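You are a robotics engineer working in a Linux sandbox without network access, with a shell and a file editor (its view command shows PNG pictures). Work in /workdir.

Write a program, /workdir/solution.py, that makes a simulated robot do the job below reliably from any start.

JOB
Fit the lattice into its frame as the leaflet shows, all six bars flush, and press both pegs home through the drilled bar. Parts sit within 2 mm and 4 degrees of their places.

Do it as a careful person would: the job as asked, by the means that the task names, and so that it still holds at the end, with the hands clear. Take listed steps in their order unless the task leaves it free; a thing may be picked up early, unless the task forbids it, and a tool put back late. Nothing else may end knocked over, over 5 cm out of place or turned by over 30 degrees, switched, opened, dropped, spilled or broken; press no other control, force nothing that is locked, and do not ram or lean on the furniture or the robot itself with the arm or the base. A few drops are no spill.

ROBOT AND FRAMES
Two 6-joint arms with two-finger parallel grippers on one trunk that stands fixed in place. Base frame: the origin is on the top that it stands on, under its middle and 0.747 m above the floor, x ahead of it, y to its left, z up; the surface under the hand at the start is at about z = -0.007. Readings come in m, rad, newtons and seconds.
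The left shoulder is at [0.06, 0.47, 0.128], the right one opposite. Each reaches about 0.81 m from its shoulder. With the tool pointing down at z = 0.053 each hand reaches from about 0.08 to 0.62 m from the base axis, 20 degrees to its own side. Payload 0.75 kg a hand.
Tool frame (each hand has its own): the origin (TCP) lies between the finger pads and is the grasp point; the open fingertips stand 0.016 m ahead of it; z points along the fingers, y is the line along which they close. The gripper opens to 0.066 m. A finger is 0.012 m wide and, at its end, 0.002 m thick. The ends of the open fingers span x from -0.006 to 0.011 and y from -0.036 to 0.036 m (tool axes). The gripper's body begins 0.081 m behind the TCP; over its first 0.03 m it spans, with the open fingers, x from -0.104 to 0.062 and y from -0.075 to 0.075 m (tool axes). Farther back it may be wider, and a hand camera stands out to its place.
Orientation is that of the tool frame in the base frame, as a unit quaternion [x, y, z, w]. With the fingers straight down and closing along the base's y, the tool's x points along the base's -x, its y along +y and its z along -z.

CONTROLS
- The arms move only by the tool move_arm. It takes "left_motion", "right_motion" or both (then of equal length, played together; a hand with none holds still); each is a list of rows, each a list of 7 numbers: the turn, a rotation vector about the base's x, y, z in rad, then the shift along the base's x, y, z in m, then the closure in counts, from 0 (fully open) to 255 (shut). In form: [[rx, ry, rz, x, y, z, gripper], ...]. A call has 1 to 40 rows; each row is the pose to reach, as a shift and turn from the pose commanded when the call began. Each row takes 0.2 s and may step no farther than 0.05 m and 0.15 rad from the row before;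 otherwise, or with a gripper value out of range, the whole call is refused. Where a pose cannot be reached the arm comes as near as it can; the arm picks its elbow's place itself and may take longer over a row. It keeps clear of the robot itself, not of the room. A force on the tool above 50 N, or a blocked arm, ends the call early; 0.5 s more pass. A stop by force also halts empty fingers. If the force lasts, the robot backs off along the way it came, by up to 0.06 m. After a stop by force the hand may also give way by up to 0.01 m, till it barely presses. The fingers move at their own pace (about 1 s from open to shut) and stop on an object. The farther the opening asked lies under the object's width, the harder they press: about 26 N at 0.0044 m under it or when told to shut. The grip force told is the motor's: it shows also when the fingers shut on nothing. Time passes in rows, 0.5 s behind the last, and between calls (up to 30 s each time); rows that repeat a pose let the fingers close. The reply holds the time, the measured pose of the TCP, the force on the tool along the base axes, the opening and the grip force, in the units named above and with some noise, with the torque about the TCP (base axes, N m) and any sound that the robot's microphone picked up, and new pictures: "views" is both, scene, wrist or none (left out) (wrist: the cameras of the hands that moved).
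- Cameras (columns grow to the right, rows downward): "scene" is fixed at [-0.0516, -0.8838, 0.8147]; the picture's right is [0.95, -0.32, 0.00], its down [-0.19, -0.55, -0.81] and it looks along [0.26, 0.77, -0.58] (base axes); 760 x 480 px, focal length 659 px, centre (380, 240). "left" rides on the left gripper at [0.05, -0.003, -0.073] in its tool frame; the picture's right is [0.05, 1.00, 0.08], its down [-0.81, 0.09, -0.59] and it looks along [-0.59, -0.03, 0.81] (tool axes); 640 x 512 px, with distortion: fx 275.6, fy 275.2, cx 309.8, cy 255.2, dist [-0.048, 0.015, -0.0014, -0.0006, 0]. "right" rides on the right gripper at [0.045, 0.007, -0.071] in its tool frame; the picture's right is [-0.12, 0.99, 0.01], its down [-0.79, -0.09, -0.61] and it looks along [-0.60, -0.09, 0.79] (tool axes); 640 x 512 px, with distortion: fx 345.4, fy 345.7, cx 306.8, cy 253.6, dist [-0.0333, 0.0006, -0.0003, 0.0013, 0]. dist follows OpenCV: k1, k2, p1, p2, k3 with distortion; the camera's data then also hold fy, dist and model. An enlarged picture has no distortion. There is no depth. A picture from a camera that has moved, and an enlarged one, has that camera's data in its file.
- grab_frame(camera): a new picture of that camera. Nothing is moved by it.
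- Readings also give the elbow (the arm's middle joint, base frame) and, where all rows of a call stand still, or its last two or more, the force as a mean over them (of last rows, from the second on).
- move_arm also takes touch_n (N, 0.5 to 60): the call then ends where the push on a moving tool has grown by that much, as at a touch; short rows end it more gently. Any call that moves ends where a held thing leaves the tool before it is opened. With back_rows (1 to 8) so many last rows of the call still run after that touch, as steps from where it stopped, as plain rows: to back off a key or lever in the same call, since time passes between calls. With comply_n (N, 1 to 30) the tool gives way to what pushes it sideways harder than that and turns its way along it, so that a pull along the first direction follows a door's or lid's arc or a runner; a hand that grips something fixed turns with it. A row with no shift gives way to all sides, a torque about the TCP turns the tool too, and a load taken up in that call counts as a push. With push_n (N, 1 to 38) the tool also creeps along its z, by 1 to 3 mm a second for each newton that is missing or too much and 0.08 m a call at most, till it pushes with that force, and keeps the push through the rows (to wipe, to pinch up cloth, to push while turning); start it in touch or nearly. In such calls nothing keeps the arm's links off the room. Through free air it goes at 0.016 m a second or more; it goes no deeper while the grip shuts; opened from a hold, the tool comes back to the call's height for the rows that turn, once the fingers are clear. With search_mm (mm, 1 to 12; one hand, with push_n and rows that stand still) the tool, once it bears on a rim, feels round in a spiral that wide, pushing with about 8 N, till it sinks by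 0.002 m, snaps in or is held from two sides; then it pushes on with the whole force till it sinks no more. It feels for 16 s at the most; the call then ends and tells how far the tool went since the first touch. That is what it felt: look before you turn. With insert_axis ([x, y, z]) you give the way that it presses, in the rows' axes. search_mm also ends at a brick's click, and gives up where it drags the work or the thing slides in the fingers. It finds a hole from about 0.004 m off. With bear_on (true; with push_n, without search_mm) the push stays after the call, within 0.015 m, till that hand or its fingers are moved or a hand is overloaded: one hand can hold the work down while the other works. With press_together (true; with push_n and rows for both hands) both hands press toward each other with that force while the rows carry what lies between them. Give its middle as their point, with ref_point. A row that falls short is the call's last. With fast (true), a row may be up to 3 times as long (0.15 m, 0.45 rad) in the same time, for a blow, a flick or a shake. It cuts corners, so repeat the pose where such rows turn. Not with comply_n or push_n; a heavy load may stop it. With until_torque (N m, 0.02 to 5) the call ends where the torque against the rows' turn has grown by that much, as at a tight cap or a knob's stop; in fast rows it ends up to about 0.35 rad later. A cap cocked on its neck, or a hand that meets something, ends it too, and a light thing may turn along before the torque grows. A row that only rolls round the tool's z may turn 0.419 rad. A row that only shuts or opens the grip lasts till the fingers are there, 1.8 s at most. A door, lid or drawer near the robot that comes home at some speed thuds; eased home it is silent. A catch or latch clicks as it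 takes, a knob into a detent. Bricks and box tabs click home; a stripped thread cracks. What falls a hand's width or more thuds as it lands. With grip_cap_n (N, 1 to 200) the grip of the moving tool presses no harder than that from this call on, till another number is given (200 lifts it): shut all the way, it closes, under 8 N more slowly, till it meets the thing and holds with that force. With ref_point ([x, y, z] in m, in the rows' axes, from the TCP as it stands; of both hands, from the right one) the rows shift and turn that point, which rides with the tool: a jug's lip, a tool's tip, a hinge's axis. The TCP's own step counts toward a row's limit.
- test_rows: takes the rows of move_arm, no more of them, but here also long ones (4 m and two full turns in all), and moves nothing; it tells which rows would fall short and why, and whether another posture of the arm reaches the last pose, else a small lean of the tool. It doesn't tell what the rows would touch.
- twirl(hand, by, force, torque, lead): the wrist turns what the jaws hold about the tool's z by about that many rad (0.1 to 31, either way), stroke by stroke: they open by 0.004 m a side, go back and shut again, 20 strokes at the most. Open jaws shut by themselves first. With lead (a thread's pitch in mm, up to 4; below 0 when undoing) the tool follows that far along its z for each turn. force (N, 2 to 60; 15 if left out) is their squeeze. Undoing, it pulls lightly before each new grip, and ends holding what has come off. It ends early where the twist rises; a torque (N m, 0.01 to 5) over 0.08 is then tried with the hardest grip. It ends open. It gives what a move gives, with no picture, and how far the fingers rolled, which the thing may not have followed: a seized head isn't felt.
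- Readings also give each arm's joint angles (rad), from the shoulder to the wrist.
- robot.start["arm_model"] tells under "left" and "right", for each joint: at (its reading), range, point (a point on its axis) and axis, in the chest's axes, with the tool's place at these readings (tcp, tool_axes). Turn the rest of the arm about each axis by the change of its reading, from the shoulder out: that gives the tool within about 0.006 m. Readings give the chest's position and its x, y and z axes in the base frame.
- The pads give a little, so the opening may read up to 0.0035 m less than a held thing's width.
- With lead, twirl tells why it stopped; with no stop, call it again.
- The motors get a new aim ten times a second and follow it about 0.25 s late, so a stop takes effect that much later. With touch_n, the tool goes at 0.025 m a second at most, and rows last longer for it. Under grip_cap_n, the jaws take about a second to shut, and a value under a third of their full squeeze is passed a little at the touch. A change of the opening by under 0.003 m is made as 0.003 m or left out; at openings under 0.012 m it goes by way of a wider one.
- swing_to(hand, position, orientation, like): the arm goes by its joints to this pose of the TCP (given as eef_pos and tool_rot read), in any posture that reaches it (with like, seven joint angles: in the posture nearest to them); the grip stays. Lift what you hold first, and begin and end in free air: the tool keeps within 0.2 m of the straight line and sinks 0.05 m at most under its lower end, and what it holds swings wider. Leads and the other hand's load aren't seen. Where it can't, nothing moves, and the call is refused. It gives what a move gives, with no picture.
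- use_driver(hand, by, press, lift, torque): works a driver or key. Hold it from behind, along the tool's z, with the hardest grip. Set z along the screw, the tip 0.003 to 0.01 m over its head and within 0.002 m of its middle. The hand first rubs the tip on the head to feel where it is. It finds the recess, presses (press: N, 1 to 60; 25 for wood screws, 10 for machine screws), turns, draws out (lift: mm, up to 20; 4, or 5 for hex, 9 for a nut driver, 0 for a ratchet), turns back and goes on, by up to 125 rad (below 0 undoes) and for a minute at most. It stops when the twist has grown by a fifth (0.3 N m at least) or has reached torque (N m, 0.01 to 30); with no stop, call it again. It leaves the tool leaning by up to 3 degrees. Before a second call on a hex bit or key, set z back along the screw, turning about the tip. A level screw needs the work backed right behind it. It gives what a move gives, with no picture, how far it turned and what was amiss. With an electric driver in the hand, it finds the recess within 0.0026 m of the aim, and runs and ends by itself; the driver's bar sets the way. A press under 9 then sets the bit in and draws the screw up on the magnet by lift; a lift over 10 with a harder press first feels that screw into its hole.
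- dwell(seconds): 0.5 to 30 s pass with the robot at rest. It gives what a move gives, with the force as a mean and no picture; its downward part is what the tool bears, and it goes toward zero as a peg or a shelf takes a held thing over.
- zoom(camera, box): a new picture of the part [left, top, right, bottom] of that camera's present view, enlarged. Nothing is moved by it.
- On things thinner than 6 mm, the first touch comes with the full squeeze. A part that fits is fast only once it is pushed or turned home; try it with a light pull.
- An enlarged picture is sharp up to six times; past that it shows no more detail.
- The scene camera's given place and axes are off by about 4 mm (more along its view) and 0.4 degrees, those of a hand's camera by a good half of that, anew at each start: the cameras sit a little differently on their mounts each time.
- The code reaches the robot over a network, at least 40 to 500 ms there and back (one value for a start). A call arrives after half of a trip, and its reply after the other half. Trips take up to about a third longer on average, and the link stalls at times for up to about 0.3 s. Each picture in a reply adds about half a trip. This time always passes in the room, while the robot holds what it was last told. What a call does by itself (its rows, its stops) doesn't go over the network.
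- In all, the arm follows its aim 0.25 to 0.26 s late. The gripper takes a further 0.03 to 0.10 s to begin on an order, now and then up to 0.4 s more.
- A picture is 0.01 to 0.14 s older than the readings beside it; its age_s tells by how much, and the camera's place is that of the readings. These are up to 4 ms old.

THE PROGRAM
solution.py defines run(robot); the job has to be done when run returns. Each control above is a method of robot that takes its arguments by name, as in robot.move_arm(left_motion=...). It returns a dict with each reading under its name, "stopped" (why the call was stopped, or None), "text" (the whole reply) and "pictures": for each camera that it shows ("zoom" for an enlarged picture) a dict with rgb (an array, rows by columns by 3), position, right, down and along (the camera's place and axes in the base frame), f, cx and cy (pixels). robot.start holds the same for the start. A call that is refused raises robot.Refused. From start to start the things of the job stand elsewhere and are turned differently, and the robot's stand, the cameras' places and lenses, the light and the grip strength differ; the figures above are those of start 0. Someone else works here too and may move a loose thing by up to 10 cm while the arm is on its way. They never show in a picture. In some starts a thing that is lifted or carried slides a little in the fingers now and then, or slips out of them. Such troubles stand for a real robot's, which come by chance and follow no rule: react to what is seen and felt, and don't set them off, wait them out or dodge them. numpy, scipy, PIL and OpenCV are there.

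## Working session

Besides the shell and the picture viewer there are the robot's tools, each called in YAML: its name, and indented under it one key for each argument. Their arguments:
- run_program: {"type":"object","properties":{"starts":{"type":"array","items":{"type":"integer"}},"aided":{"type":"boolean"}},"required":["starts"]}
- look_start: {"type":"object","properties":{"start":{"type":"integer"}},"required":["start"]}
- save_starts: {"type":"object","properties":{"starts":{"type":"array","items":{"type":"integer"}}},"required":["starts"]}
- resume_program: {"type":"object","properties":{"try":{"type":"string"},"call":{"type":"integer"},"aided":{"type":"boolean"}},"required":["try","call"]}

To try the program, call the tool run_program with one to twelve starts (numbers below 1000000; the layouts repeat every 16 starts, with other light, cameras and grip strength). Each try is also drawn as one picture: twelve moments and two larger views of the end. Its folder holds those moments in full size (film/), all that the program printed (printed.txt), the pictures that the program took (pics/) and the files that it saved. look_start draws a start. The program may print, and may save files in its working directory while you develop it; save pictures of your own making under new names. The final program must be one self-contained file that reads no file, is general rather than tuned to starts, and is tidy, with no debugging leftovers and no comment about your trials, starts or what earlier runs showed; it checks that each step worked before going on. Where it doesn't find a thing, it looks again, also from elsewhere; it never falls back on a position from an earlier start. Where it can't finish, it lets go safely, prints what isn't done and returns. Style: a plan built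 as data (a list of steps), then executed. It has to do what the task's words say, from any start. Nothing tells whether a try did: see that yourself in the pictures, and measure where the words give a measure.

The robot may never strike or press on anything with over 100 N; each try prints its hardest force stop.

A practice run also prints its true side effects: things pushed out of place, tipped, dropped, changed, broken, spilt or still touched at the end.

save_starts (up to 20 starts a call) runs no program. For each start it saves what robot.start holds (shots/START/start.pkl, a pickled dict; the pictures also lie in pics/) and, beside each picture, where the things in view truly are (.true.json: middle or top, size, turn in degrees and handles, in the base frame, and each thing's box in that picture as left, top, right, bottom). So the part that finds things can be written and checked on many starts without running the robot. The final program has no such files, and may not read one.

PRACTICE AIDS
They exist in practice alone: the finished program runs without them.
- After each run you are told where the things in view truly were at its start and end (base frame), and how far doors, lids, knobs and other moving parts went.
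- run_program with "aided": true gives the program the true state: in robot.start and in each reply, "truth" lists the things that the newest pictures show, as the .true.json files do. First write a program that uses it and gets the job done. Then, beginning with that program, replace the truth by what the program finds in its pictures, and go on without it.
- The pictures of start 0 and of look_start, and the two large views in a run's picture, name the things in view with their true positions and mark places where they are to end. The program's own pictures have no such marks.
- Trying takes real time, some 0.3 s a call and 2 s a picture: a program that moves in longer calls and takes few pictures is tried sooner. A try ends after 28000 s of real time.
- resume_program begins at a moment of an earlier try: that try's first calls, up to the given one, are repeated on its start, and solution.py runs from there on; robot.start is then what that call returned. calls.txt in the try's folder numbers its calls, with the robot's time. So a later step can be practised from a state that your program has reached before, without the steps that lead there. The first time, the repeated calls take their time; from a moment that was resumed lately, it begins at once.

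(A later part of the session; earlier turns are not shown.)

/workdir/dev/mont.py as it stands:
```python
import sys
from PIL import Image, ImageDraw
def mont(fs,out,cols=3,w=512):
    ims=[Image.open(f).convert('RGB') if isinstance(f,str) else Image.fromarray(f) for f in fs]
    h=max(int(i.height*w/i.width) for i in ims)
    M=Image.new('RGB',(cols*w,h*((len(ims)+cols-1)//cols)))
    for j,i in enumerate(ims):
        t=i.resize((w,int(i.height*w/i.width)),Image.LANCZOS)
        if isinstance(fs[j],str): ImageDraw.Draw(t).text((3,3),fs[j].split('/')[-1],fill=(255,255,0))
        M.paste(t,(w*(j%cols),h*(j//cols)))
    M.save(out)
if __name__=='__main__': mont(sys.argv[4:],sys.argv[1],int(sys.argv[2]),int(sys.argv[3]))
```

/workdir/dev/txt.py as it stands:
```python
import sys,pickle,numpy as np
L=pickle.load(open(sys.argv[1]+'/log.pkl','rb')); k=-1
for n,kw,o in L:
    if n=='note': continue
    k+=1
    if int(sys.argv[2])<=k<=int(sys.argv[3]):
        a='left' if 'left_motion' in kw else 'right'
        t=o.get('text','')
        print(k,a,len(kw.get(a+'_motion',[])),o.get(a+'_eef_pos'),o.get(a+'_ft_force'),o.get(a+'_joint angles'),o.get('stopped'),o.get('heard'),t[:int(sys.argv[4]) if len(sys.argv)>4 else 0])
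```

```bash
cd /workdir && cat src/d_bench.py
```

```text
# ---------------------------------------------------------------- what is where

# How far a pose may be off: along, across and up in m, then roll, pitch and yaw in rad.
ON_TABLE = (0.005, 0.004, 0.003, 0.005, 0.005, 0.03)
ASKEW = (0.005, 0.004, 0.006, 0.12, 0.06, 0.03)
IN_OTHER_HAND = (0.004, 0.008, 0.008, 0.02, 0.06, 0.06), (0.001, 0.004, 0.006, 0.01, 0.06, 0.03)  # at each of two looks
IN_BLOCK = (0.0005, 0.0005, 0.0005, 0.01, 0.01, 0.01)
LOST = (0.003, 0.003, 0.003, 0.3, 0.3, 0.001)
ANYHOW = (0.02, 0.02, 0.02, 0.06, 0.06, 0.06)
STRAY = 0.1  # how far someone else may move a loose part
LINES = {'pale': (-1, 0, 1), 'brown': (-1, 1), 'drilled': (0,), 'peg': (-1, 1)}
Part = namedtuple('Part', 'kind pose')
Place = namedtuple('Place', 'kind line')


class Assembly:
    """Shapes that move as one: (shape, pose within the whole) pairs."""

    def __init__(self, members):
        self.members = members

    def edges(self, T, view):
        return [np.concatenate(x) for x in zip(*[shape.edges(T @ at, view) for shape, at in self.members])]

    def hides(self, T, view, points):
        return np.any([shape.hides(T @ at, view, points) for shape, at in self.members], axis=0)


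def spot_frame(view):
    """The frame in a picture from an uncalibrated camera: its fit, and the side that it seems to have."""
    chart = Chart([view], 0.017, (-0.02, -0.38), (0.58, 0.42))
    shapes = [make_shape('frame', side) for side in np.arange(0.19, 0.285, 0.01)]
    found = best_first((*chart.matches(shape, 1, span=90)[0], shape) for shape in shapes)
    return max(((fit(shape, T, [view], ANYHOW, reach=0.008), 2 * shape.half[0]) for _, T, shape in found[:3]),
               key=lambda pair: pair[0].support)


class Bench:
    """The frame (its x axis through the two holes), the places filled so far, and the loose parts."""

    def __init__(self, frame, side, views):
        self.side, self.height = side, HEIGHT * side
        self.shapes = {kind: make_shape(kind, side) for kind in NAMES}
        self.filled, self.loose, self.block, self.vacated, self.mistaken = [], [], [], [], []
        floors = [[x * side, 0, (HEIGHT / 2 - UPPER_CUT) * side] for x in (-HOLE_AT, HOLE_AT)]
        ways = [frame, frame @ flat(0, 0, 0, np.pi / 2)]
        holes = [sum(darkness(views, p, PEG_RADIUS * side, (self.shapes['frame'], T)) for p in apply(T, floors))
                 for T in ways]
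        say('holes', np.round(holes, 2))
        if abs(holes[0] - holes[1]) < 0.2:
            raise Trouble("the frame's holes are not seen")
        self.frame, self.origin, self.kit_ys = ways[np.argmax(holes)], frame[:3, 3], [frame[1, 3]]
        table = list(itertools.product(*[np.linspace(-0.25, 0.25, 5) * side] * 2, [-self.height / 2]))
        self.cast = {arm: np.mean([brownness(apply(frame, points), [view for view in views if view.arm is arm])
                                   for points in (table, self.shapes['frame'].top_points)])
                     for arm in {view.arm for view in views}}

    def seat(self, place):
        """Where the part of a place belongs, within the frame."""
        if place.kind == 'peg':
            return flat(place.line * HOLE_AT * self.side, 0, (PEG_LENGTH - HEIGHT) / 2 * self.side)
        return flat(0, 0, 0, np.pi / 2 * (place.kind == 'pale')) @ flat(0, place.line * SPACING * self.side, 0)

    def goal(self, place):
        return self.frame @ self.seat(place)

    def open_places(self, kind):
        return [Place(kind, line) for line in LINES[kind] if (kind, line) not in self.filled]

    def count(self, kind):
        return sum(place.kind == kind for place in self.filled)

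    def stock(self, kind):
        """The loose parts of a kind, whichever way up."""
        parts = [part for part in self.loose if kind in part.kind]
        if not parts:
            raise Trouble(f'no loose {NAMES[kind]} is seen')
        return parts

    def take(self, T):
        """Strikes the part at T off the loose ones."""
        part = min(self.loose, key=lambda part: norm(gap(part.pose, T)[:3]))
        self.loose = [other for other in self.loose if other is not part]
        self.mistaken = [other for other in self.mistaken if norm(gap(other.pose, T)[:3]) > 0.02]
        self.vacated += [T] * self.stands(part.kind, T)

    def room(self, points):
        """How far these points keep from the frame, the block and the loose parts."""
        things = [(self.shapes['frame'], self.frame)] + self.block + [(self.shapes[p.kind], p.pose) for p in self.loose]
        return min((np.abs(apply(inv(T), points)) - shape.half).max(-1).min() for shape, T in things)

    def finger_room(self, kind, tool):
        """The room on either side of a bar, where a hand at this pose grips it."""
        half = self.shapes[kind].half[1]
        return np.array([self.room(apply(raised(tool, -0.002), [0, y, 0])) for y in (-half, half)])

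    def tightness(self, kind, tool):
        """A cost for a grip that leaves a finger little room."""
        return np.clip((0.01 - self.finger_room(kind, tool).min()) / 0.003, 0, 3)

    def free_spots(self):
        """Where bars have lain and there is still room for one, with the fingers."""
        return [T for T in self.vacated if self.room(np.linspace(*self.ends(T), 20)) > 0.018]

    def table(self):
        return self.frame[2, 3] - self.height / 2

    def clearance(self, points):
        """How far these points keep from the wood of the panel and the block."""
        things = [(shape, self.frame @ at) for shape, at in self.panel().members] + self.block
        return min(shape.distance(T, points) for shape, T in things)

    def ends(self, T):
        return apply(T, np.outer((-0.5, 0.5), [self.side, 0, 0]))

    def proud(self, T):
        """How far the two ends of a bar at T stand above the frame."""
        return apply(inv(self.frame), self.ends(T))[:, 2]

    def is_leaning(self, T):
        return abs(roll_of(T)) > 0.3

    def is_askew(self, T):
        """Whether a bar at T rests on something else than the table."""
        return self.proud(T).max() > 0.007 or abs(roll_of(T)) > 0.1

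    def stands(self, kind, T):
        """Whether this is a bar that stands upright on the table."""
        return kind in BARS and not self.is_askew(T)

    def is_flush(self, place, view):
        found = fit(self.shapes[place.kind], self.goal(place), [view], (0.002, 0.0003, 0.005, 0.002, 0.05, 0.002),
                    [(self.panel(), self.frame)])
        say('CHECK', found, self.goal(place))
        return found.support > 0.55 and self.proud(found.pose).max() < 0.002

    def confirm(self, place, view):
        """Notes a place as filled, if the view shows its bar flush. Tells whether it does."""
        self.filled.append(place)
        with contextlib.suppress(Trouble):
            self.follow_frame(view)
            if self.is_flush(place, view):
                return True
        self.filled.pop()
        return False

    def peg_top(self, place, view):
        """The top of the peg that stands in a hole. It may stand high, and lean."""
        shape, home = self.shapes['peg'], self.goal(place)
        top, toward = shape.half * [0, 0, 1], unit((view.pose[:3, 3] - home[:3, 3]) * [1, 1, 0])
        guesses = [raised(about(apply(home, -top), lean * toward) @ home, rise)
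                   for rise in np.linspace(0, 0.016, 5) for lean in (0, -0.07, 0.07, -0.14, 0.14)]
        found = max((fit(shape, T, [view], (0.0005, 0.0005, 0.002, 0.03, 0.03, 0.001), [(self.panel(), self.frame)],
                         reach=0.002, tinted=False) for T in guesses), key=lambda f: f.support * f.count ** 0.3)
        say('peg', found, home)
        return apply(found.pose if found.support > 0.65 else raised(home, 0.01), top)

    def is_in_hole(self, place, T):
        """Whether a peg at T stands well in the hole of this place."""
        off = apply(inv(self.goal(place)), T[:3, 3])
        return norm(off[:2]) < 0.005 and off[2] < self.height - 0.005 and T[2, 2] > 0.95

    def gapes(self, place, view):
        """Whether a peg's hole shows black and empty."""
        mouth = apply(self.frame, [place.line * HOLE_AT * self.side, 0, self.height / 2])
        say('dark', round(darkness([view], mouth, HOLE_RADIUS * self.side), 2))
        return darkness([view], mouth, HOLE_RADIUS * self.side) > 0.6

    def panel(self):
        bars = [(self.shapes[p.kind], self.seat(p)) for p in self.filled if p.kind != 'peg']
        return Assembly([(self.shapes['frame'], np.eye(4))] + bars)

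    def surroundings(self, T):
        """What may cover a part that lies at T."""
        near = [p for p in self.loose if p.kind != 'peg' and 0.015 < norm(gap(p.pose, T)[:3]) < self.side]
        return [(self.panel(), self.frame)] + self.block + [(self.shapes[p.kind], p.pose) for p in near]

    def seems_shifted(self, kind, T, view):
        """Whether a bar fits the view better somewhere else along its length."""
        merits = [merit(fit(self.shapes[kind], S, [view], ON_TABLE, reach=0.002, tinted=False))
                  for S in lengthwise(T, STRAY)]
        say('shifted', round(max(merits[5:]) - max(merits[:3]), 2))
        return max(merits[5:]) > max(merits[:3]) + 0.015

    def follow_frame(self, view, held=()):
        """Measures the frame anew, as it slides a little whenever something is pressed into it."""
        panel = self.panel()
        found = fit(panel, self.frame, [view], (0.004, 0.004, 0.003, 0.004, 0.004, 0.02),
                    [(panel, self.frame), *held], reach=0.008)
        say('frame', found, self.frame)
        if merit(found) < 0.56:
            raise Trouble('the frame is not where it was')
        self.frame = found.pose

    def find_frame(self, chart, views):
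        """Looks for the frame all over the table, in case it has been moved."""
        (_, T), = chart.matches(self.shapes['frame'], 1, span=90)
        T = flat(*T[:3, 3], yaw_of(self.frame) + wrap(yaw_of(T) - yaw_of(self.frame), np.pi / 2))
        found = max((fit(self.panel(), guess, self.best_views(self.shapes['frame'], guess, views), ON_TABLE,
                         [(self.panel(), guess)], reach=0.008) for guess in (self.frame, T)), key=merit)
        say('refound', found, self.frame)
        if merit(found) < 0.6:
            raise Trouble('the frame is not seen')
        self.frame = flat(*found.pose[:3, 3], yaw_of(found.pose))

    def best_views(self, shape, T, views):
        def remoteness(view):
            return norm(view.pose[:3, 3] - T[:3, 3]) - view.shows(view.project(apply(T, shape.rim[0]))).mean()
        return sorted(views, key=remoteness)[:2]

    def runs_along(self, T, lines):
        """Whether a bar at T is the same as one at any of these poses."""
        return any((np.abs(apply(inv(S), self.ends(T)))[:, :2] < (self.side, 0.012)).all() for S in lines)

    def is_over_frame(self, T):
        return np.abs(apply(inv(self.frame), T[:3, 3])).max() < self.side / 2

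    def is_fixed(self, T):
        """Whether what seems to be a loose bar at T is a rail, or a bar that is in."""
        empty = [self.goal(place) for kind in BARS for place in self.open_places(kind)]
        return self.is_over_frame(T) and self.proud(T).max() < 0.65 * self.height and not self.runs_along(T, empty)

    def is_new(self, T):
        return not self.is_fixed(T) and not self.runs_along(T, [part.pose for part in self.loose])

    def search(self, shape, chart, views, count):
        """The likeliest places of a thing of this shape that stands on the table, as (rating, pose) pairs."""
        rough = []
        for score, T in chart.matches(shape, 20):
            if score > 0.45 and not self.is_over_frame(T):
                fits = [(fit(shape, T, [view], ON_TABLE), view) for view in self.best_views(shape, T, views)]
                found, view = max(fits, key=lambda pair: merit(pair[0]))
                rough.append((score + found.support / 2, score, found.pose, view))
        fine = [(score, fit_along(shape, T, [view], ON_TABLE)) for _, score, T, view in best_first(rough)[:count]]
        return [(score + found.support / 2, found.pose) for score, found in fine]

    def postures(self, shape, lift):
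        """How a fallen bar may lie beneath the face that it shows: (pose from that of a flat one, spread) pairs."""
        options = [(np.eye(4), ASKEW if lift else ON_TABLE)]
        options += [(pose(turn([0, pitch, 0])), ASKEW) for pitch in (-0.15, 0.15) if lift]
        return options + [(about(shape.half * [0, 0, 1], [roll, 0, 0]), ASKEW) for roll in (-0.55, 0.55) if not lift]

    def search_fallen(self, kind, views):
        """Like search, for a bar that may lie on any face or on other parts: (rating, pose, state) triples."""
        rough = []
        for state, lift in itertools.product(STATES, (0, 0.5, 1)):
            shape = self.shapes[state + kind]
            chart = self.chart(views, 2 * shape.half[2] + lift * self.height, self.kit_ys)
            for score, T in chart.matches(shape, 20, 360 if state == TOPPLED else 180):
                if score > 0.3 and min(self.kit_ys) - STRAY < T[1, 3] < max(self.kit_ys) + STRAY and self.is_new(T):
                    pair = self.best_views(shape, T, views)
                    found, spread = max(((fit(shape, T @ posture, pair, spread, reach=0.006), spread)
                                         for posture, spread in self.postures(shape, lift)), key=lambda f: merit(f[0]))
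                    if self.is_new(found.pose):
                        rough.append((merit(found) + score / 2, score, found.pose, pair, spread, state))
        fine = [(score, fit_along(self.shapes[state + kind], T, pair, spread, span=0.05), state)
                for _, score, T, pair, spread, state in best_first(rough)[:10]]
        return [(merit(found) + score / 2, found.pose, state) for score, found, state in fine]

    def way_up(self, kind, T, views):
        """The state of a bar that stands on edge: upright or upturned."""
        pair = self.best_views(self.shapes[kind], T, views)
        merits = [merit(fit_along(self.shapes[state + kind], T, pair, ON_TABLE)) for state in ('', UPTURNED)]
        say('way', kind, np.array(merits))
        return UPTURNED if merits[1] > merits[0] + 0.1 else ''

    def sort_of(self, T, views):
        """Tells the bars apart: by their colour against that of the frame and the table, and by their holes."""
        shape = self.shapes['brown']
        view = self.best_views(shape, T, views)[0]
        if brownness(apply(T, shape.top_points), [view]) < self.cast[view.arm] + 0.045:
            return 'pale'
        holes = sum(max(darkness(views, apply(T, [x * self.side + shift, 0, self.height / 2]), HOLE_RADIUS * self.side)
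                        for shift in np.linspace(-0.006, 0.006, 7)) for x in (-HOLE_AT, HOLE_AT))
        say('holes', round(holes, 2))
        return 'drilled' if holes > 0.45 else 'brown'

    def chart(self, views, height, ys=(-0.5, 0.56)):
        """The table round these values of y, charted at this height above it."""
        return Chart(views, self.table() + height, (-0.1, min(ys) - 0.22), (0.7, max(ys) + 0.22))

    def take_stock(self, views, strict=True):
        """Finds the frame and the loose parts in pictures of the whole table, the plainest to see first."""
        chart, standing = self.chart(views, self.height), {}
        self.find_frame(chart, views)
        self.loose, self.block = [], []
        for kinds in filter(self.missing, (BARS[:1], BARS[1:])):
            found = self.search(self.shapes[kinds[0]], chart, views, len(self.missing(kinds)) + 3)
            standing[kinds] = [(rating, T, '') for rating, T in found]
            self.note_bars(kinds, standing[kinds], views, 1.1)
        self.kit_ys += [part.pose[1, 3] for part in self.loose]
        for kinds in filter(self.missing, standing):
            self.note_bars(kinds, self.search_fallen(kinds[0], views), views, 1.05 if strict else 1.0)
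            self.note_bars(kinds, standing[kinds], views, 1.05)
        self.find_pegs(chart, views)

    def missing(self, kinds):
        """One entry for each bar of these kinds that is neither fitted nor found."""
        return [kind for kind in kinds
                for _ in range(len(self.open_places(kind)) - sum(kind in part.kind for part in self.loose))]

    def mistakes(self, T):
        """The kinds that close looks at this place have set right."""
        return [part.kind for part in self.mistaken if norm(gap(part.pose, T)[:3]) < 0.02]

    def note_bars(self, kinds, candidates, views, least):
        """Notes the best rated of the candidates as the missing bars of these kinds."""
        for rating, T, state in best_first(candidates):
            missing = self.missing(kinds)
            if not missing or rating < least - 0.15 or not self.is_new(T):
                continue
            say('candidate', state + kinds[0], round(rating, 2), T[:3, 3], round(yaw_of(T), 2), self.proud(T) * 1e3, round(roll_of(T), 2))
            known = self.mistakes(T)
            kind = known[-1] if known else self.sort_of(T, views)
            if kind in kinds and rating > least:
                kind = kind if kind in missing else missing[0]
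                state = state if state == TOPPLED else self.way_up(kind, T, views)
                seated = [place for place in self.open_places(kind)
                          if norm(gap(self.goal(place), T)[:3]) < 0.003 and self.proud(T).max() < 0.002]
                self.filled += seated
                self.loose += [] if seated else [Part(state + kind, T)]

    def find_pegs(self, chart, views):
        """Notes the block and its pegs. Only a slanting view tells a peg from an empty hole."""
        block, options = self.shapes['block'], []
        z = PEG_FOOT + PEG_LENGTH / 2 - BLOCK[2] / 2
        slots = [flat(x * self.side, 0, z * self.side) for x in (-PEG_AT, PEG_AT)]
        for rating, T in self.search(block, chart, views, 3):
            support = np.zeros(2)
            for view in views:
                if 0.5 < unit(view.pose[:3, 3] - T[:3, 3])[2] < 0.92:
                    seen = fit(block, T, [view], ON_TABLE).pose
                    support = np.maximum(support, [self.fit_peg(seen @ slot, view, seen).support for slot in slots])
            options.append((rating + support.max() / 2, T, support))
            say('candidate', 'block', round(rating, 2), T[:3, 3], support)
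        if options:
            _, T, support = best_first(options)[0]
            self.block = [(block, T)]
            self.loose += [Part('peg', T @ slot) for slot, seen in zip(slots, support)
                           if seen > 0.65 and not self.mistakes(T @ slot)]

    def find_lost_peg(self, views, near, reach):
        """The pose of a peg that stands, leans or lies within this reach of a point."""
        shape, things, options = self.shapes['peg'], [(self.panel(), self.frame)] + self.block, []
        known = [part.pose for part in self.loose] + [self.goal(place) for place in self.filled if place.kind == 'peg']
        charts = [Chart(views, self.table() + height, near[:2] - reach, near[:2] + reach)
                  for height in np.arange(0.004, 0.04, 0.008)]
        rough = [shape.search(spot, views) for chart in charts for spot in chart.spots(BROWN, int(300 * reach))]
        for contrast, T in best_first(rough)[:30]:
            if all(norm(gap(S, T)[:3]) > 0.012 for S in known):
                found = fit(shape, T, views, LOST, things, reach=0.003, tinted=False)
                options.append((contrast + found.support * min(1, found.count / 100), found.pose))
        rating, T = best_first(options or [(0, None)])[0]
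        say('lost', np.array([o[0] for o in best_first(options)[:4]]), *([T[:3, 3] * 1e3, np.degrees(np.arccos(T[2, 2])).round()] if options else []))
        if rating < 1.15:
            raise Trouble('no loose peg is seen')
        return T

    def fit_peg(self, T, view, block, reach=0.001, tinted=True):
        return fit(self.shapes['peg'], T, [view], IN_BLOCK, [(self.shapes['block'], block)], reach, tinted)

    def move_block(self, T):
        """Notes a new pose of the block, with its pegs. Gives the motion."""
        (shape, old), = self.block
        motion = T @ inv(old)
        self.block = [(shape, T)]
        self.loose = [Part('peg', motion @ part.pose) if part.kind == 'peg' else part for part in self.loose]
        return motion
```

```bash
cd /workdir && cat src/c_arm.py
```

```text
# ---------------------------------------------------------------- the arms

JOINTS = [0, 1, 3, 4, 5, 6]
SAG = np.array([0, 0.014, 0.02, 0, -0.004, 0])  # where the soft joints rest, against their command
DRAG = np.array([0.004, 0.003, 0.008, 0.0015, 0.002, 0.003])  # how far friction holds them back
DRAG_BY_REACH = np.array([0, 0.03, 0, 0, 0, 0])
STIFFNESS = np.array([170, 170, 160, 80, 80, 80])  # N m per rad
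FULL_OPENING, HAND_LENGTH, SHUT_FINGERTIP = 0.066, 0.2, 0.0185
FINGER = np.array([(0.004, y, z) for y, z in (
    (0.002, 0.018), (0.006, 0.018), (0.036, -0.017), (0.062, -0.02), (0.062, -0.062), (0.004, -0.062))])
BETWEEN_FINGERS = np.array([(0.004, -1, -0.062), (0.004, 1, -0.062), (0.004, 1, 0.06), (0.004, -1, 0.06)])
EASY_REACH, FULL_REACH = 0.52, 0.597  # from the shoulder to the wrist


class Arm:
    """One arm: its calibrated kinematics, and moves that allow for its sag and friction."""

    def __init__(self, robot, name):
        self.robot, self.name, self.sign = robot, name, 1 if name == 'left' else -1
        start = robot.start
        model, chest = start['arm_model'][name], np.array(start['chest position'])
        self.rest, self.range, points, axes = [np.array(model[key], float)[JOINTS]
                                               for key in ('at', 'range', 'point', 'axis')]
        self.points, self.axes = points + chest, unit(axes)
        self.shoulder = self.points[1]
        self.tip = pose(Rotation.from_matrix(np.transpose(model['tool_axes'])).as_matrix(), model['tcp'] + chest)
        self.bias, self.mount, self.sag = np.zeros(6), np.zeros(6), SAG.copy()
        self.lens = inv(self.read_pose(start)) @ View(start['pictures'][name]).pose
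        self.jaws, self.heard_snap = FULL_OPENING, False
        self.note(start)
        self.command = self.forward(self.joints - SAG)[0]

    def read_pose(self, reply):
        return pose(Rotation.from_quat(reply[self.name + '_tool_rot']).as_matrix(), reply[self.name + '_eef_pos'])

    def note(self, reply):
        """Takes in the readings of a reply, and its picture if it has one."""
        picture = reply.get('pictures', {}).get(self.name)
        self.view = View(picture) if picture else None
        read = self.view.pose @ inv(self.lens) if picture else self.read_pose(reply)
        self.joints = self.inverse(read, np.array(reply[self.name + '_joint angles'])[JOINTS])
        self.opening, self.force = reply[self.name + '_opening'], np.array(reply[self.name + '_ft_force'])
        self.heard_snap |= 'snap' in str(reply.get('heard'))
        if picture:
            half = self.opening / 2
            self.view.mask(apply(read, BETWEEN_FINGERS * [1, half + 0.002, 1]), False)
            for side in (-1, 1):
                self.view.mask(apply(read, (FINGER + [0, half, 0]) * [1, side, 1]), True)
            self.view.arm, self.view.joints, self.view.pose = self, self.joints, self.camera(self.joints)[0]

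    @property
    def tool(self):
        return self.forward(self.joints + self.bias)[0]

    def forward(self, joints):
        """The tool's pose at these joint angles, and how it moves with each."""
        R, t, axes, points = np.eye(3), np.zeros(3), [], []
        for axis, point, angle in zip(self.axes, self.points, joints - self.rest):
            axes.append(R @ axis)
            points.append(R @ point + t)
            R = R @ turn(axis * angle)
            t = points[-1] - R @ point
        T = pose(R, t) @ self.tip
        return T, np.hstack([np.cross(axes, T[:3, 3] - points), axes]).T

    def camera(self, joints):
        """The camera's true pose at these readings, and how it moves with bias and mount."""
        T, motion = self.forward(joints + self.bias)
        C = T @ nudged(self.lens, self.mount)
        motion[:3] += np.cross(motion[3:].T, C[:3, 3] - T[:3, 3]).T
        return C, np.hstack([motion, np.kron(np.eye(2), T[:3, :3])])

    def wrist(self, T):
        """From the shoulder to the wrist."""
        return T[:3, 3] - HAND_LENGTH * T[:3, 2] - self.shoulder

    def bearings(self, T):
        """The way the arm points, and how far the hand is twisted against that."""
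        x, y, _ = self.wrist(T)
        return np.arctan2(y, x), wrap(yaw_of(T) - np.arctan2(y, x))

    def inverse(self, T, joints=None):
        if joints is None:
            wrist = self.wrist(T)
            bearing, twist = self.bearings(T)
            bend = np.arccos(min(norm(wrist) / (FULL_REACH + 0.009), 0.98))
            slope, dip = np.arccos(unit(wrist)[2]), np.arctan2(T[:2, 2] @ unit(wrist[:2]), -T[2, 2])
            joints = np.array([-self.sign * bearing, slope - bend - 0.2, 2 * bend + 0.2, 0,
                               max(np.pi - dip - slope - bend, 0.4), self.sign * twist])
        for _ in range(25):
            reached, motion = self.forward(joints)
            step = np.linalg.solve(motion.T @ motion + 1e-6 * np.eye(6), motion.T @ gap(T, reached))
            joints = joints + step * 0.3 / max(np.abs(step).max(), 0.3)
            joints[2] = max(joints[2], 0.25)
            if np.abs(step).max() < 1e-3:
                break
        return joints

    def strain(self, T):
        """How awkward a pose is for this arm; infinite where it is out of reach."""
        reach = norm(self.wrist(T))
        if reach > FULL_REACH or norm(self.wrist(T)[:2]) < 0.105:
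            return np.inf
        joints = self.inverse(T)
        if joints[4] < 0.3 or (joints < self.range[:, 0] + 0.12).any() or (joints > self.range[:, 1] - 0.12).any():
            return np.inf
        return (max(0, reach - EASY_REACH) / 0.06) ** 3 + (joints[5] / 3) ** 2 + 4 * max(0, 0.8 - joints[4]) ** 2

    def is_cramped(self, T):
        """Whether a pose winds the forearm up, or folds the hand against the upper arm."""
        _, _, elbow, roll, _, _ = self.inverse(T)
        return abs(roll) > (1.3 if elbow < 2.6 else 0.6)

    def within_reach(self, T):
        """The pose, drawn toward the shoulder if need be, so that the elbow never straightens."""
        return shifted(T, unit(self.wrist(T)) * min(0, FULL_REACH + 0.003 - norm(self.wrist(T))))

    def line(self, A, B, step):
        """Poses on the straight way from A to B, the hand twisting the way that the wrist allows."""
        a, b = sum(self.bearings(A)), sum(self.bearings(B))
        lean = turn([0, 0, -a]) @ A[:3, :3]
        tilt = turn_of(turn([0, 0, -b]) @ B[:3, :3] @ lean.T)
        shift = B[:3, 3] - A[:3, 3]
        count = int(max(norm(shift), np.hypot(b - a, norm(tilt)) / 3.5) / step) + 1
        return [pose(turn([0, 0, a + (b - a) * s]) @ turn(tilt * s) @ lean, A[:3, 3] + shift * s)
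                for s in np.arange(1, count + 1) / count]

    def play(self, commands, **options):
        """Sends commanded poses as rows, split so as to keep within the limits of a row and a call."""
        commands = list(commands)
        closure = float(np.clip(255 * (1 - self.jaws / FULL_OPENING), 0, 255))
        while commands:
            rows, last = [], self.command
            while commands and len(rows) < 40 and norm(gap(last, self.command)[3:]) < 2.8:
                step = gap(commands[0], last)
                parts = np.ceil(max(norm(step[:3]) / 0.048, norm(step[3:]) / 0.13))
                last = nudged(last, step / parts) if parts > 1 else commands.pop(0)
                rows.append(np.roll(gap(last, self.command), 3).tolist() + [closure])
            reply = self.robot.move_arm(**{self.name + '_motion': rows}, **({} if commands else options))
            self.command = last
            self.note(reply)
            if reply['stopped']:
                self.give_up(reply['stopped'])

    def give_up(self, why):
        """Drops the commanded pose, as the robot does after a stop."""
        self.sag, self.command = SAG.copy(), self.forward(self.joints - SAG)[0]
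        raise Trouble(f'the {self.name} arm stopped: {why}')

    def go(self, *goals, step=0.03, touching=False, push=0, look=False):
        """Moves through true tool poses, then presses down with up to push newtons.

        In free air it learns the joints' sag from where they end.
        """
        joints = self.joints + self.bias
        drag = DRAG + DRAG_BY_REACH * max(0, norm((goals[-1][:3, 3] - self.shoulder)[:2]) - 0.24)
        lead = np.clip((self.inverse(self.command, self.joints) - self.joints + self.sag) / drag, -1, 1)
        gain = 1 if norm(gap(goals[-1], self.tool)[:3]) > 0.012 else 0.6
        travel, commands = np.zeros(6), []
        for A, B in zip((self.tool,) + goals, goals):
            for T in self.line(A, B, step):
                change = self.inverse(self.within_reach(T), joints) - joints
                joints = joints + change
                lead, travel = np.clip(lead + change / 0.001, -1, 1), np.clip(travel + change / 0.005, -1, 1)
                aim = np.clip(joints - self.bias - self.sag + drag * lead, *(self.range + [0.03, -0.03]).T)
                commands.append(self.forward(aim)[0])
        give = -self.forward(joints)[1][2] / STIFFNESS
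        commands += [self.forward(aim + give * force)[0] for force in np.arange(push, 0, -1.5)[::-1]]
        self.play(commands + commands[-1:] * (2 * look), **({'views': 'wrist'} if look else {}))
        if not (touching or push or self.force[2] > 14):
            lag = self.joints - aim
            sag = np.where(np.abs(travel) > 0.99, lag + drag * travel, np.clip(self.sag, lag - drag, lag + drag))
            self.sag = self.sag + gain * (sag - self.sag)
            if np.abs(self.sag - SAG).max() > 0.15:
                self.give_up('it fell far short of its goal')
        return self.view

    def bear_down(self, force):
        """Presses down by this many newtons more."""
        aim, give = self.inverse(self.command, self.joints), -self.forward(self.joints)[1][2] / STIFFNESS
        self.play([self.forward(aim + give * force * share)[0] for share in (0.25, 0.5, 0.75, 1)])

    def press(self, force, done):
        """Bears down harder and harder, up to this force, till done() is true or the arm stops."""
        with contextlib.suppress(Trouble):
            for _ in range(force // 3 + 2):
                if done() or self.force[2] > force:
                    break
                self.bear_down(3)
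                say('bear', round(self.tool[2, 3] * 1e3, 1), self.force)

    def steer(self, goal, point):
        """The goal, tilted about a point so that the fine wrist joints make the sideways correction."""
        error = (self.wrist(self.tool) - self.wrist(goal)) * [1, 1, 0]
        lever = self.wrist(goal) + self.shoulder - point
        tilt = np.clip(np.cross([0, 0, 1], error) / lever[2], -0.025, 0.025)
        return about(point, tilt) @ goal

    def grip(self, opening):
        self.jaws = opening
        self.play([self.command] * 2)

    def holds(self):
        """Whether something keeps the fingers from shutting."""
        self.play([self.command] * 4)
        return self.jaws == 0 and self.opening > 0.003


def calibrate(arms, sightings, frame, side):
    """Finds the joints' and cameras' offsets, with the frame's pose and side, from sightings of it.

    A sighting holds a view, the frame's pose in that camera for a side of 1, and its covariance.
    """
    spread = np.r_[np.tile([0.03] * 6 + [0.003] * 3 + [0.004] * 3, 2), np.ones(5)]
    wobble = np.diag([0.0005 ** 2] * 3 + [0.002 ** 2] * 3)
    for _ in range(5):
        offsets = np.concatenate([np.r_[arm.bias, arm.mount] for arm in arms] + [np.zeros(5)])
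        information, pull = np.diag(spread ** -2), -offsets / spread ** 2
        for view, seen, cov in sightings:
            camera, camera_motion = view.arm.camera(view.joints)
            T = camera @ pose(seen[:3, :3], seen[:3, 3] * side)
            ray, lever, motion = T[:3, 3] - camera[:3, 3], np.eye(6), np.zeros((6, 29))
            lever[:3, 3:] = np.cross(np.eye(3), ray).T
            first = 12 * arms.index(view.arm)
            motion[:, first:first + 12] = lever @ camera_motion
            motion[[0, 1, 2, 5], [24, 25, 26, 27]] = -1
            motion[:3, 28] = ray
            error, weight = gap(T, frame), np.linalg.inv(cov + lever @ wobble @ lever.T)
            weight /= 1 + error @ weight @ error / 20
            information += motion.T @ weight @ motion
            pull -= motion.T @ weight @ error
        step = np.linalg.solve(information, pull)
        for arm, part in zip(arms, step[:24].reshape(2, 2, 6)):
            arm.bias, arm.mount = arm.bias + part[0], arm.mount + part[1]
        frame, side = nudged(frame, np.r_[step[24:27], 0, 0, step[27]]), side * (1 + step[28])
    return frame, side
```

```bash
cd /workdir && python3 dev/final.py && cp solution.py dev/final_056.py && cp -r src dev/src_056 && grep -n -v '^over\|^bear\|candidate' runs/056_start7/trace.txt | cut -c1-170 | head -90; cat dev/tr.py; ls dev/*.py | tr '\n' ' '
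```

```text
1793 lines; long: []
1:10 sightings [0.94,0.91,0.97,0.96,0.91,0.96,0.95]
2:20 sightings [0.91,0.85,0.89,0.87,0.89,0.89,0.91]
3:20 side 0.2489
4:20 holes [0.05,1.19]
5:20 refound 0.91/1106 [-0.6,-0.2,-0.2,0.2,1.8,-1.1]
7:20 way pale [0.98,0.73]
9:20 way pale [0.98,0.72]
11:20 way pale [0.89,0.64]
13:20 holes 0.02
14:20 way brown [0.88,0.55]
16:20 holes 0.01
17:20 way brown [0.95,0.57]
19:20 holes 1.31
20:20 way drilled [0.8,0.59]
24:20 plan pale left 0.22 0.0 [22.3,8.6]
25:22 bar 1.00/237 [-0.8,-1.2,0.1,0.9,1.1,1.6]
26:23 bar 1.00/194 [-0.3,0.6,0.9,1.1,3.,-0.8]
27:23 shifted -0.11
28:23 room [127.2,120.2]
29:25 grasp [0.2,0.3,-0.1,-1.4,-2.,3.3]
30:26 width 15.0
31:28 held 0.93/152 [0.3,-0.4,-2.,0.1,34.5,0.2]
32:28 frame 0.93/153 [0.2,0.8,0.7,-0.4,-0.7,1.5]
33:30 over 1 [-0.65,-0.17] [-0.4,-0.5,-0.4,-0.8,-6.9,2.1]
34:31 over 1 [0.12,0.51] [-0.3,0.3,0.6,-2.7,-9.,2.]
35:32 over 1 [0.14,0.48] [-0.3,0.3,-1.1,-2.7,-8.9,1.8]
36:33 held 0.96/153 [-0.1,0.,-0.1,0.1,8.6,-0.5]
37:33 ends [-0.12,0.28]
38:37 frame 0.90/449 [1.1,-3.3,-0.6,-0.3,-3.5,-3.8]
39:37 CHECK 0.94/212 [-0.3,0.1,-0.3,-0.1,1.6,-0.1]
40:37 plan pale left 0.17 0.0 [6.5,8.5]
41:38 bar 0.98/244 [-0.4,-0.9,0.3,0.7,-0.1,1.2]
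42:39 bar 0.98/193 [-0.2,0.7,0.5,1.,2.,-0.7]
43:39 shifted -0.05
44:39 room [21.,36.8]
45:41 grasp [0.64,-0.,-0.3,-1.94,0.15,0.42]
46:42 width 15.0
47:44 TROUBLE the left arm stopped: stopped in row 12 (left hand): the held thing left the tool; the commanded pose is now the measured one
48:59 refound 0.94/1180 [-1.1,-0.3,-1.,-0.2,6.3,-3.6]
50:59 way pale [0.94,0.7]
52:59 holes 0.01
53:59 way brown [0.98,0.64]
55:59 holes 0.0
56:59 way brown [0.95,0.56]
58:59 holes 1.41
59:59 way drilled [0.82,0.58]
64:59 plan toppled  left 2.78 16.0 0
65:61 bar 0.98/240 [0.1,1.2,-1.7,-0.7,1.4,1.3]
66:62 bar 0.98/207 [-0.,-1.5,-1.3,0.3,6.3,-0.3]
67:62 shifted -0.07
68:62 room [23.7,4.2]
69:64 TROUBLE the left arm stopped: stopped in row 4 (left hand): the force on the tool passed its limit at 53 N (the readings are from after the stop); the commanded pos
70:78 refound 0.92/1920 [1.,-0.4,0.8,0.9,-1.8,3.]
72:78 way pale [0.79,0.59]
74:78 holes 0.0
75:78 way brown [0.85,0.53]
77:78 holes 0.0
78:78 way brown [0.87,0.56]
80:78 holes 1.19
81:78 way drilled [0.78,0.56]
86:78 plan toppled  left 3.07 16.0 0
87:80 bar 0.97/175 [0.6,3.8,-6.8,107.8,-23.2,-9.3]
88:81 bar 1.00/141 [-1.5,-0.,0.6,31.2,-1.2,0.6]
89:81 shifted -0.09
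90:81 room [-1.8,12.3]
91:83 grasp [7.4,-7.7,18.3,-36.2,-31.5,6.2]
92:84 grasp [7.5,-9.1,18.1,-46.,-38.,7.3]
93:85 grasp [7.4,-9.2,18.1,-47.9,-40.,7.5]
94:86 width 0.0
95:86 TROUBLE the hand has no proper grip on the toppled pale bar
96:100 refound 0.89/1874 [7.6,5.8,0.5,1.3,1.2,-7.5]
98:100 way pale [0.85,0.65]
100:100 holes 0.02
101:100 way brown [0.93,0.57]
103:100 holes 0.03
104:100 way brown [0.91,0.55]
106:100 holes 1.3
107:100 way drilled [0.91,0.58]
112:100 plan toppled  left 2.55 16.0 0
113:102 bar 0.96/228 [-0.1,0.6,-0.9,-0.5,-0.9,2.7]
114:103 bar 0.99/195 [0.1,-0.3,-1.,0.3,4.6,0.1]
115:103 shifted -0.08
116:103 room [8.8,5.]
117:105 grasp [0.3,-1.5,6.9,-20.6,-5.2,0.5]
118:106 grasp [0.7,-2.3,6.9,-16.3,-5.1,-0.9]
119:107 grasp [0.9,-2.6,6.9,-20.5,-9.2,0.4]
120:108 width 23.1
121:108 TROUBLE the hand has no proper grip on the toppled pale bar
122:122 refound 0.25/265 [-151.9,47.8,-1.8,-1.4,-1.6,-56.4]
123:122 TROUBLE the frame is not seen
import sys,pickle
from collections import namedtuple
L=pickle.load(open(sys.argv[1]+'/log.pkl','rb')); k=-1; seen=set()
for n,kw,o in L:
    if n=='note': continue
    k+=1
    t=o.get('truth') or []; t=t if isinstance(t,list) else t['things']
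    for x in t:
        if sys.argv[2] in x['name']:
            s=f"{x['name']} {x['centre']} yaw {x['yaw']} tilt {x['tilt']}"
            if s not in seen and int(sys.argv[3])<=k<=int(sys.argv[4]): print(k,s)
            seen.add(s)
dev/an1.py dev/an10.py dev/an2.py dev/an3.py dev/an4.py dev/an5.py dev/an6.py dev/an7.py dev/an8.py dev/an9.py dev/arm.py dev/cal1.py dev/cal2.py dev/cal3.py dev/cal4.py dev/calls.py dev/crops.py dev/drop.py dev/drop2.py dev/drop3.py dev/drop4.py dev/ed.py dev/elb.py dev/elb2.py dev/elb3.py dev/env.py dev/exp1.py dev/exp2.py dev/exp3.py dev/exp4.py dev/exp5.py dev/exp6.py dev/exp7.py dev/expc.py dev/final.py dev/final_037.py dev/final_039.py dev/final_047.py dev/final_056.py dev/find.py dev/fr.py dev/fr2.py dev/fr3.py dev/kin.py dev/lay.py dev/log.py dev/margins.py dev/mont.py dev/pegdata.py dev/pegdrop.py dev/pegs.py dev/pegs2.py dev/pegs3.py dev/pegtr.py dev/probe.py dev/rel.py dev/resume.py dev/seat.py dev/short.py dev/show.py dev/stock.py dev/sum.py dev/t1.py dev/t10.py dev/t11.py dev/t12.py dev/t13.py dev/t14.py dev/t15.py dev/t16.py dev/t17.py dev/t18.py dev/t19.py dev/t2.py dev/t20.py dev/t21.py dev/t22.py dev/t23.py dev/t24.py dev/t25.py dev/t26.py dev/t27.py dev/t28.py dev/t29.py dev/t3.py dev/t30.py dev/t31.py dev/t32.py dev/t33.py dev/t34.py dev/t35.py dev/t36.py dev/t37.py dev/t38.py dev/t39.py dev/t4.py dev/t40.py dev/t41.py dev/t42.py dev/t43.py dev/t5.py dev/t6.py dev/t7.py dev/t8.py dev/t9.py dev/tr.py dev/truth.py dev/txt.py dev/util.py dev/vis.py dev/wrap.py 
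```

```bash
cd /workdir && python3 dev/txt.py runs/056_start7 61 66 0; python3 dev/txt.py runs/056_start7 81 89 0;  python3 dev/txt.py runs/056_start7 103 113 0; cat dev/show.py; python3 dev/show.py runs/056_start7 3 520 61 62 80 81 102 103
```

```text
61 left 10 [0.2833, 0.2023, 0.2089] [-5.8, 4.8, -3.1] [0.712, 0.058, 0.0, 1.6, 0.288, 1.646, 0.766] None None 
62 left 11 [0.2282, 0.1913, 0.0519] [2.8, -0.7, 2.9] [1.171, 0.019, 0.0, 2.203, -0.316, 0.852, 1.473] None None 
63 left 4 [0.2343, 0.1974, 0.0357] [-2.9, -1.8, 12.0] [1.155, 0.051, 0.0, 2.234, -0.354, 0.796, 1.492] None None 
64 left 4 [0.2422, 0.1914, 0.0366] [-1.1, 0.4, 5.2] [1.145, 0.049, 0.0, 2.238, -0.386, 0.744, 1.499] stopped in row 4 (left hand): the force on the tool passed its limit at 53 N (the readings are from after the stop); the commanded pose is now the measured one None 
65 left 1 [0.242, 0.1924, 0.0367] [-1.0, 3.4, -3.3] [1.145, 0.049, 0.0, 2.238, -0.384, 0.75, 1.499] None None 
66 left 2 [0.2423, 0.1913, 0.0377] [0.1, -1.2, -1.8] [1.145, 0.047, 0.0, 2.236, -0.384, 0.749, 1.499] None None 
81 left 12 [0.3389, 0.1933, 0.0514] [-7.4, 6.0, -0.4] [0.688, 0.394, 0.0, 1.662, 0.192, 1.321, -2.456] None None 
82 left 3 [0.3358, 0.1907, 0.0382] [4.2, -1.2, 7.5] [0.691, 0.407, 0.0, 1.691, 0.206, 1.267, -2.456] None None 
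83 left 4 [0.3359, 0.1831, 0.0369] [5.0, -2.9, 29.0] [0.7, 0.391, 0.0, 1.714, 0.225, 1.208, -2.463] None None 
84 left 4 [0.336, 0.1817, 0.0367] [6.5, -3.8, 28.7] [0.7, 0.387, 0.0, 1.721, 0.23, 1.194, -2.466] None None 
85 left 4 [0.3359, 0.1816, 0.0367] [2.3, -1.4, 24.6] [0.7, 0.387, 0.0, 1.723, 0.232, 1.192, -2.466] None None 
86 left 2 [0.331, 0.178, 0.0375] [0.3, -3.3, 24.2] [0.71, 0.386, 0.0, 1.721, 0.239, 1.197, -2.468] None None 
87 left 1 [0.3309, 0.178, 0.0377] [4.0, -3.0, 4.7] [0.712, 0.384, 0.0, 1.724, 0.241, 1.194, -2.466] None None 
88 left 2 [0.3308, 0.1782, 0.0379] [-2.4, 2.8, 0.3] [0.712, 0.384, 0.0, 1.724, 0.239, 1.196, -2.466] None None 
89 left 5 [0.3293, 0.179, 0.0742] [0.4, -0.3, -5.3] [0.712, 0.326, 0.0, 1.679, 0.232, 1.3, -2.438] None None 
103 left 11 [0.2305, 0.182, 0.0525] [1.2, -0.5, 3.6] [1.175, 0.049, 0.0, 2.161, -0.307, 0.871, 1.491] None None 
104 left 4 [0.2351, 0.1882, 0.0362] [-2.0, -2.8, 10.8] [1.162, 0.075, 0.0, 2.201, -0.346, 0.806, 1.508] None None 
105 left 4 [0.2411, 0.1898, 0.0225] [-4.8, 5.4, 25.8] [1.143, 0.103, 0.0, 2.222, -0.365, 0.742, 1.518] None None 
106 left 2 [0.2415, 0.189, 0.0225] [-4.8, 9.5, 21.6] [1.143, 0.106, 0.0, 2.215, -0.365, 0.747, 1.518] None None 
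107 left 2 [0.2417, 0.1887, 0.0224] [-1.8, 1.6, 24.8] [1.143, 0.106, 0.0, 2.217, -0.368, 0.742, 1.52] None None 
108 left 2 [0.2422, 0.1854, 0.0222] [-1.8, 0.3, 16.7] [1.143, 0.106, 0.0, 2.218, -0.37, 0.726, 1.524] None None 
109 left 1 [0.2422, 0.1854, 0.0222] [1.5, -5.9, 6.1] [1.145, 0.106, 0.0, 2.22, -0.372, 0.724, 1.525] None None 
110 left 2 [0.2419, 0.1853, 0.0222] [0.2, -0.8, 0.4] [1.145, 0.106, 0.0, 2.22, -0.37, 0.723, 1.525] None None 
111 left 5 [0.2397, 0.1918, 0.0543] [0.0, -0.6, -8.6] [1.143, 0.024, 0.0, 2.187, -0.325, 0.853, 1.463] None None 
112 left 24 [0.3055, 0.5826, 0.3043] [-6.1, -0.4, -7.0] [-0.445, -0.298, 0.0, 1.628, 0.019, 1.761, -2.016] None None 
113 left 7 [0.2983, 0.434, 0.3027] [-4.3, 2.3, -6.1] [0.141, -0.36, 0.0, 1.686, 0.009, 1.817, -1.429] None None 
from env import *
job,V=load(sys.argv[1]); L=job.L; calls=[int(x) for x in sys.argv[4:]]; ims=[]; kind='pale'
SH={k:make_shape(k,L) for k in ('frame','pale','brown','drilled','block','peg')}
for v in V:
    items=[]
    for n in v.notes:
        t=n['tag']
        if t in('bar','held','CHECK'): items.append((SH[kind],n['args'][0][0]))
        if t.lower() in('frame','block','peg') and isinstance(n['args'][0],tuple): items.append((SH[t.lower()],n['args'][0][0]))
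        if t=='plan': kind=n['args'][0] if n['args'][0] in SH else 'peg'
    if v.call in calls:
        Image.fromarray(overlay(v,items,2)).save(f'v/a{v.call}.png'); ims.append(f'v/a{v.call}.png')
os.system(f'python3 dev/mont.py v/m.png {sys.argv[2]} {sys.argv[3]} '+' '.join(ims))
```

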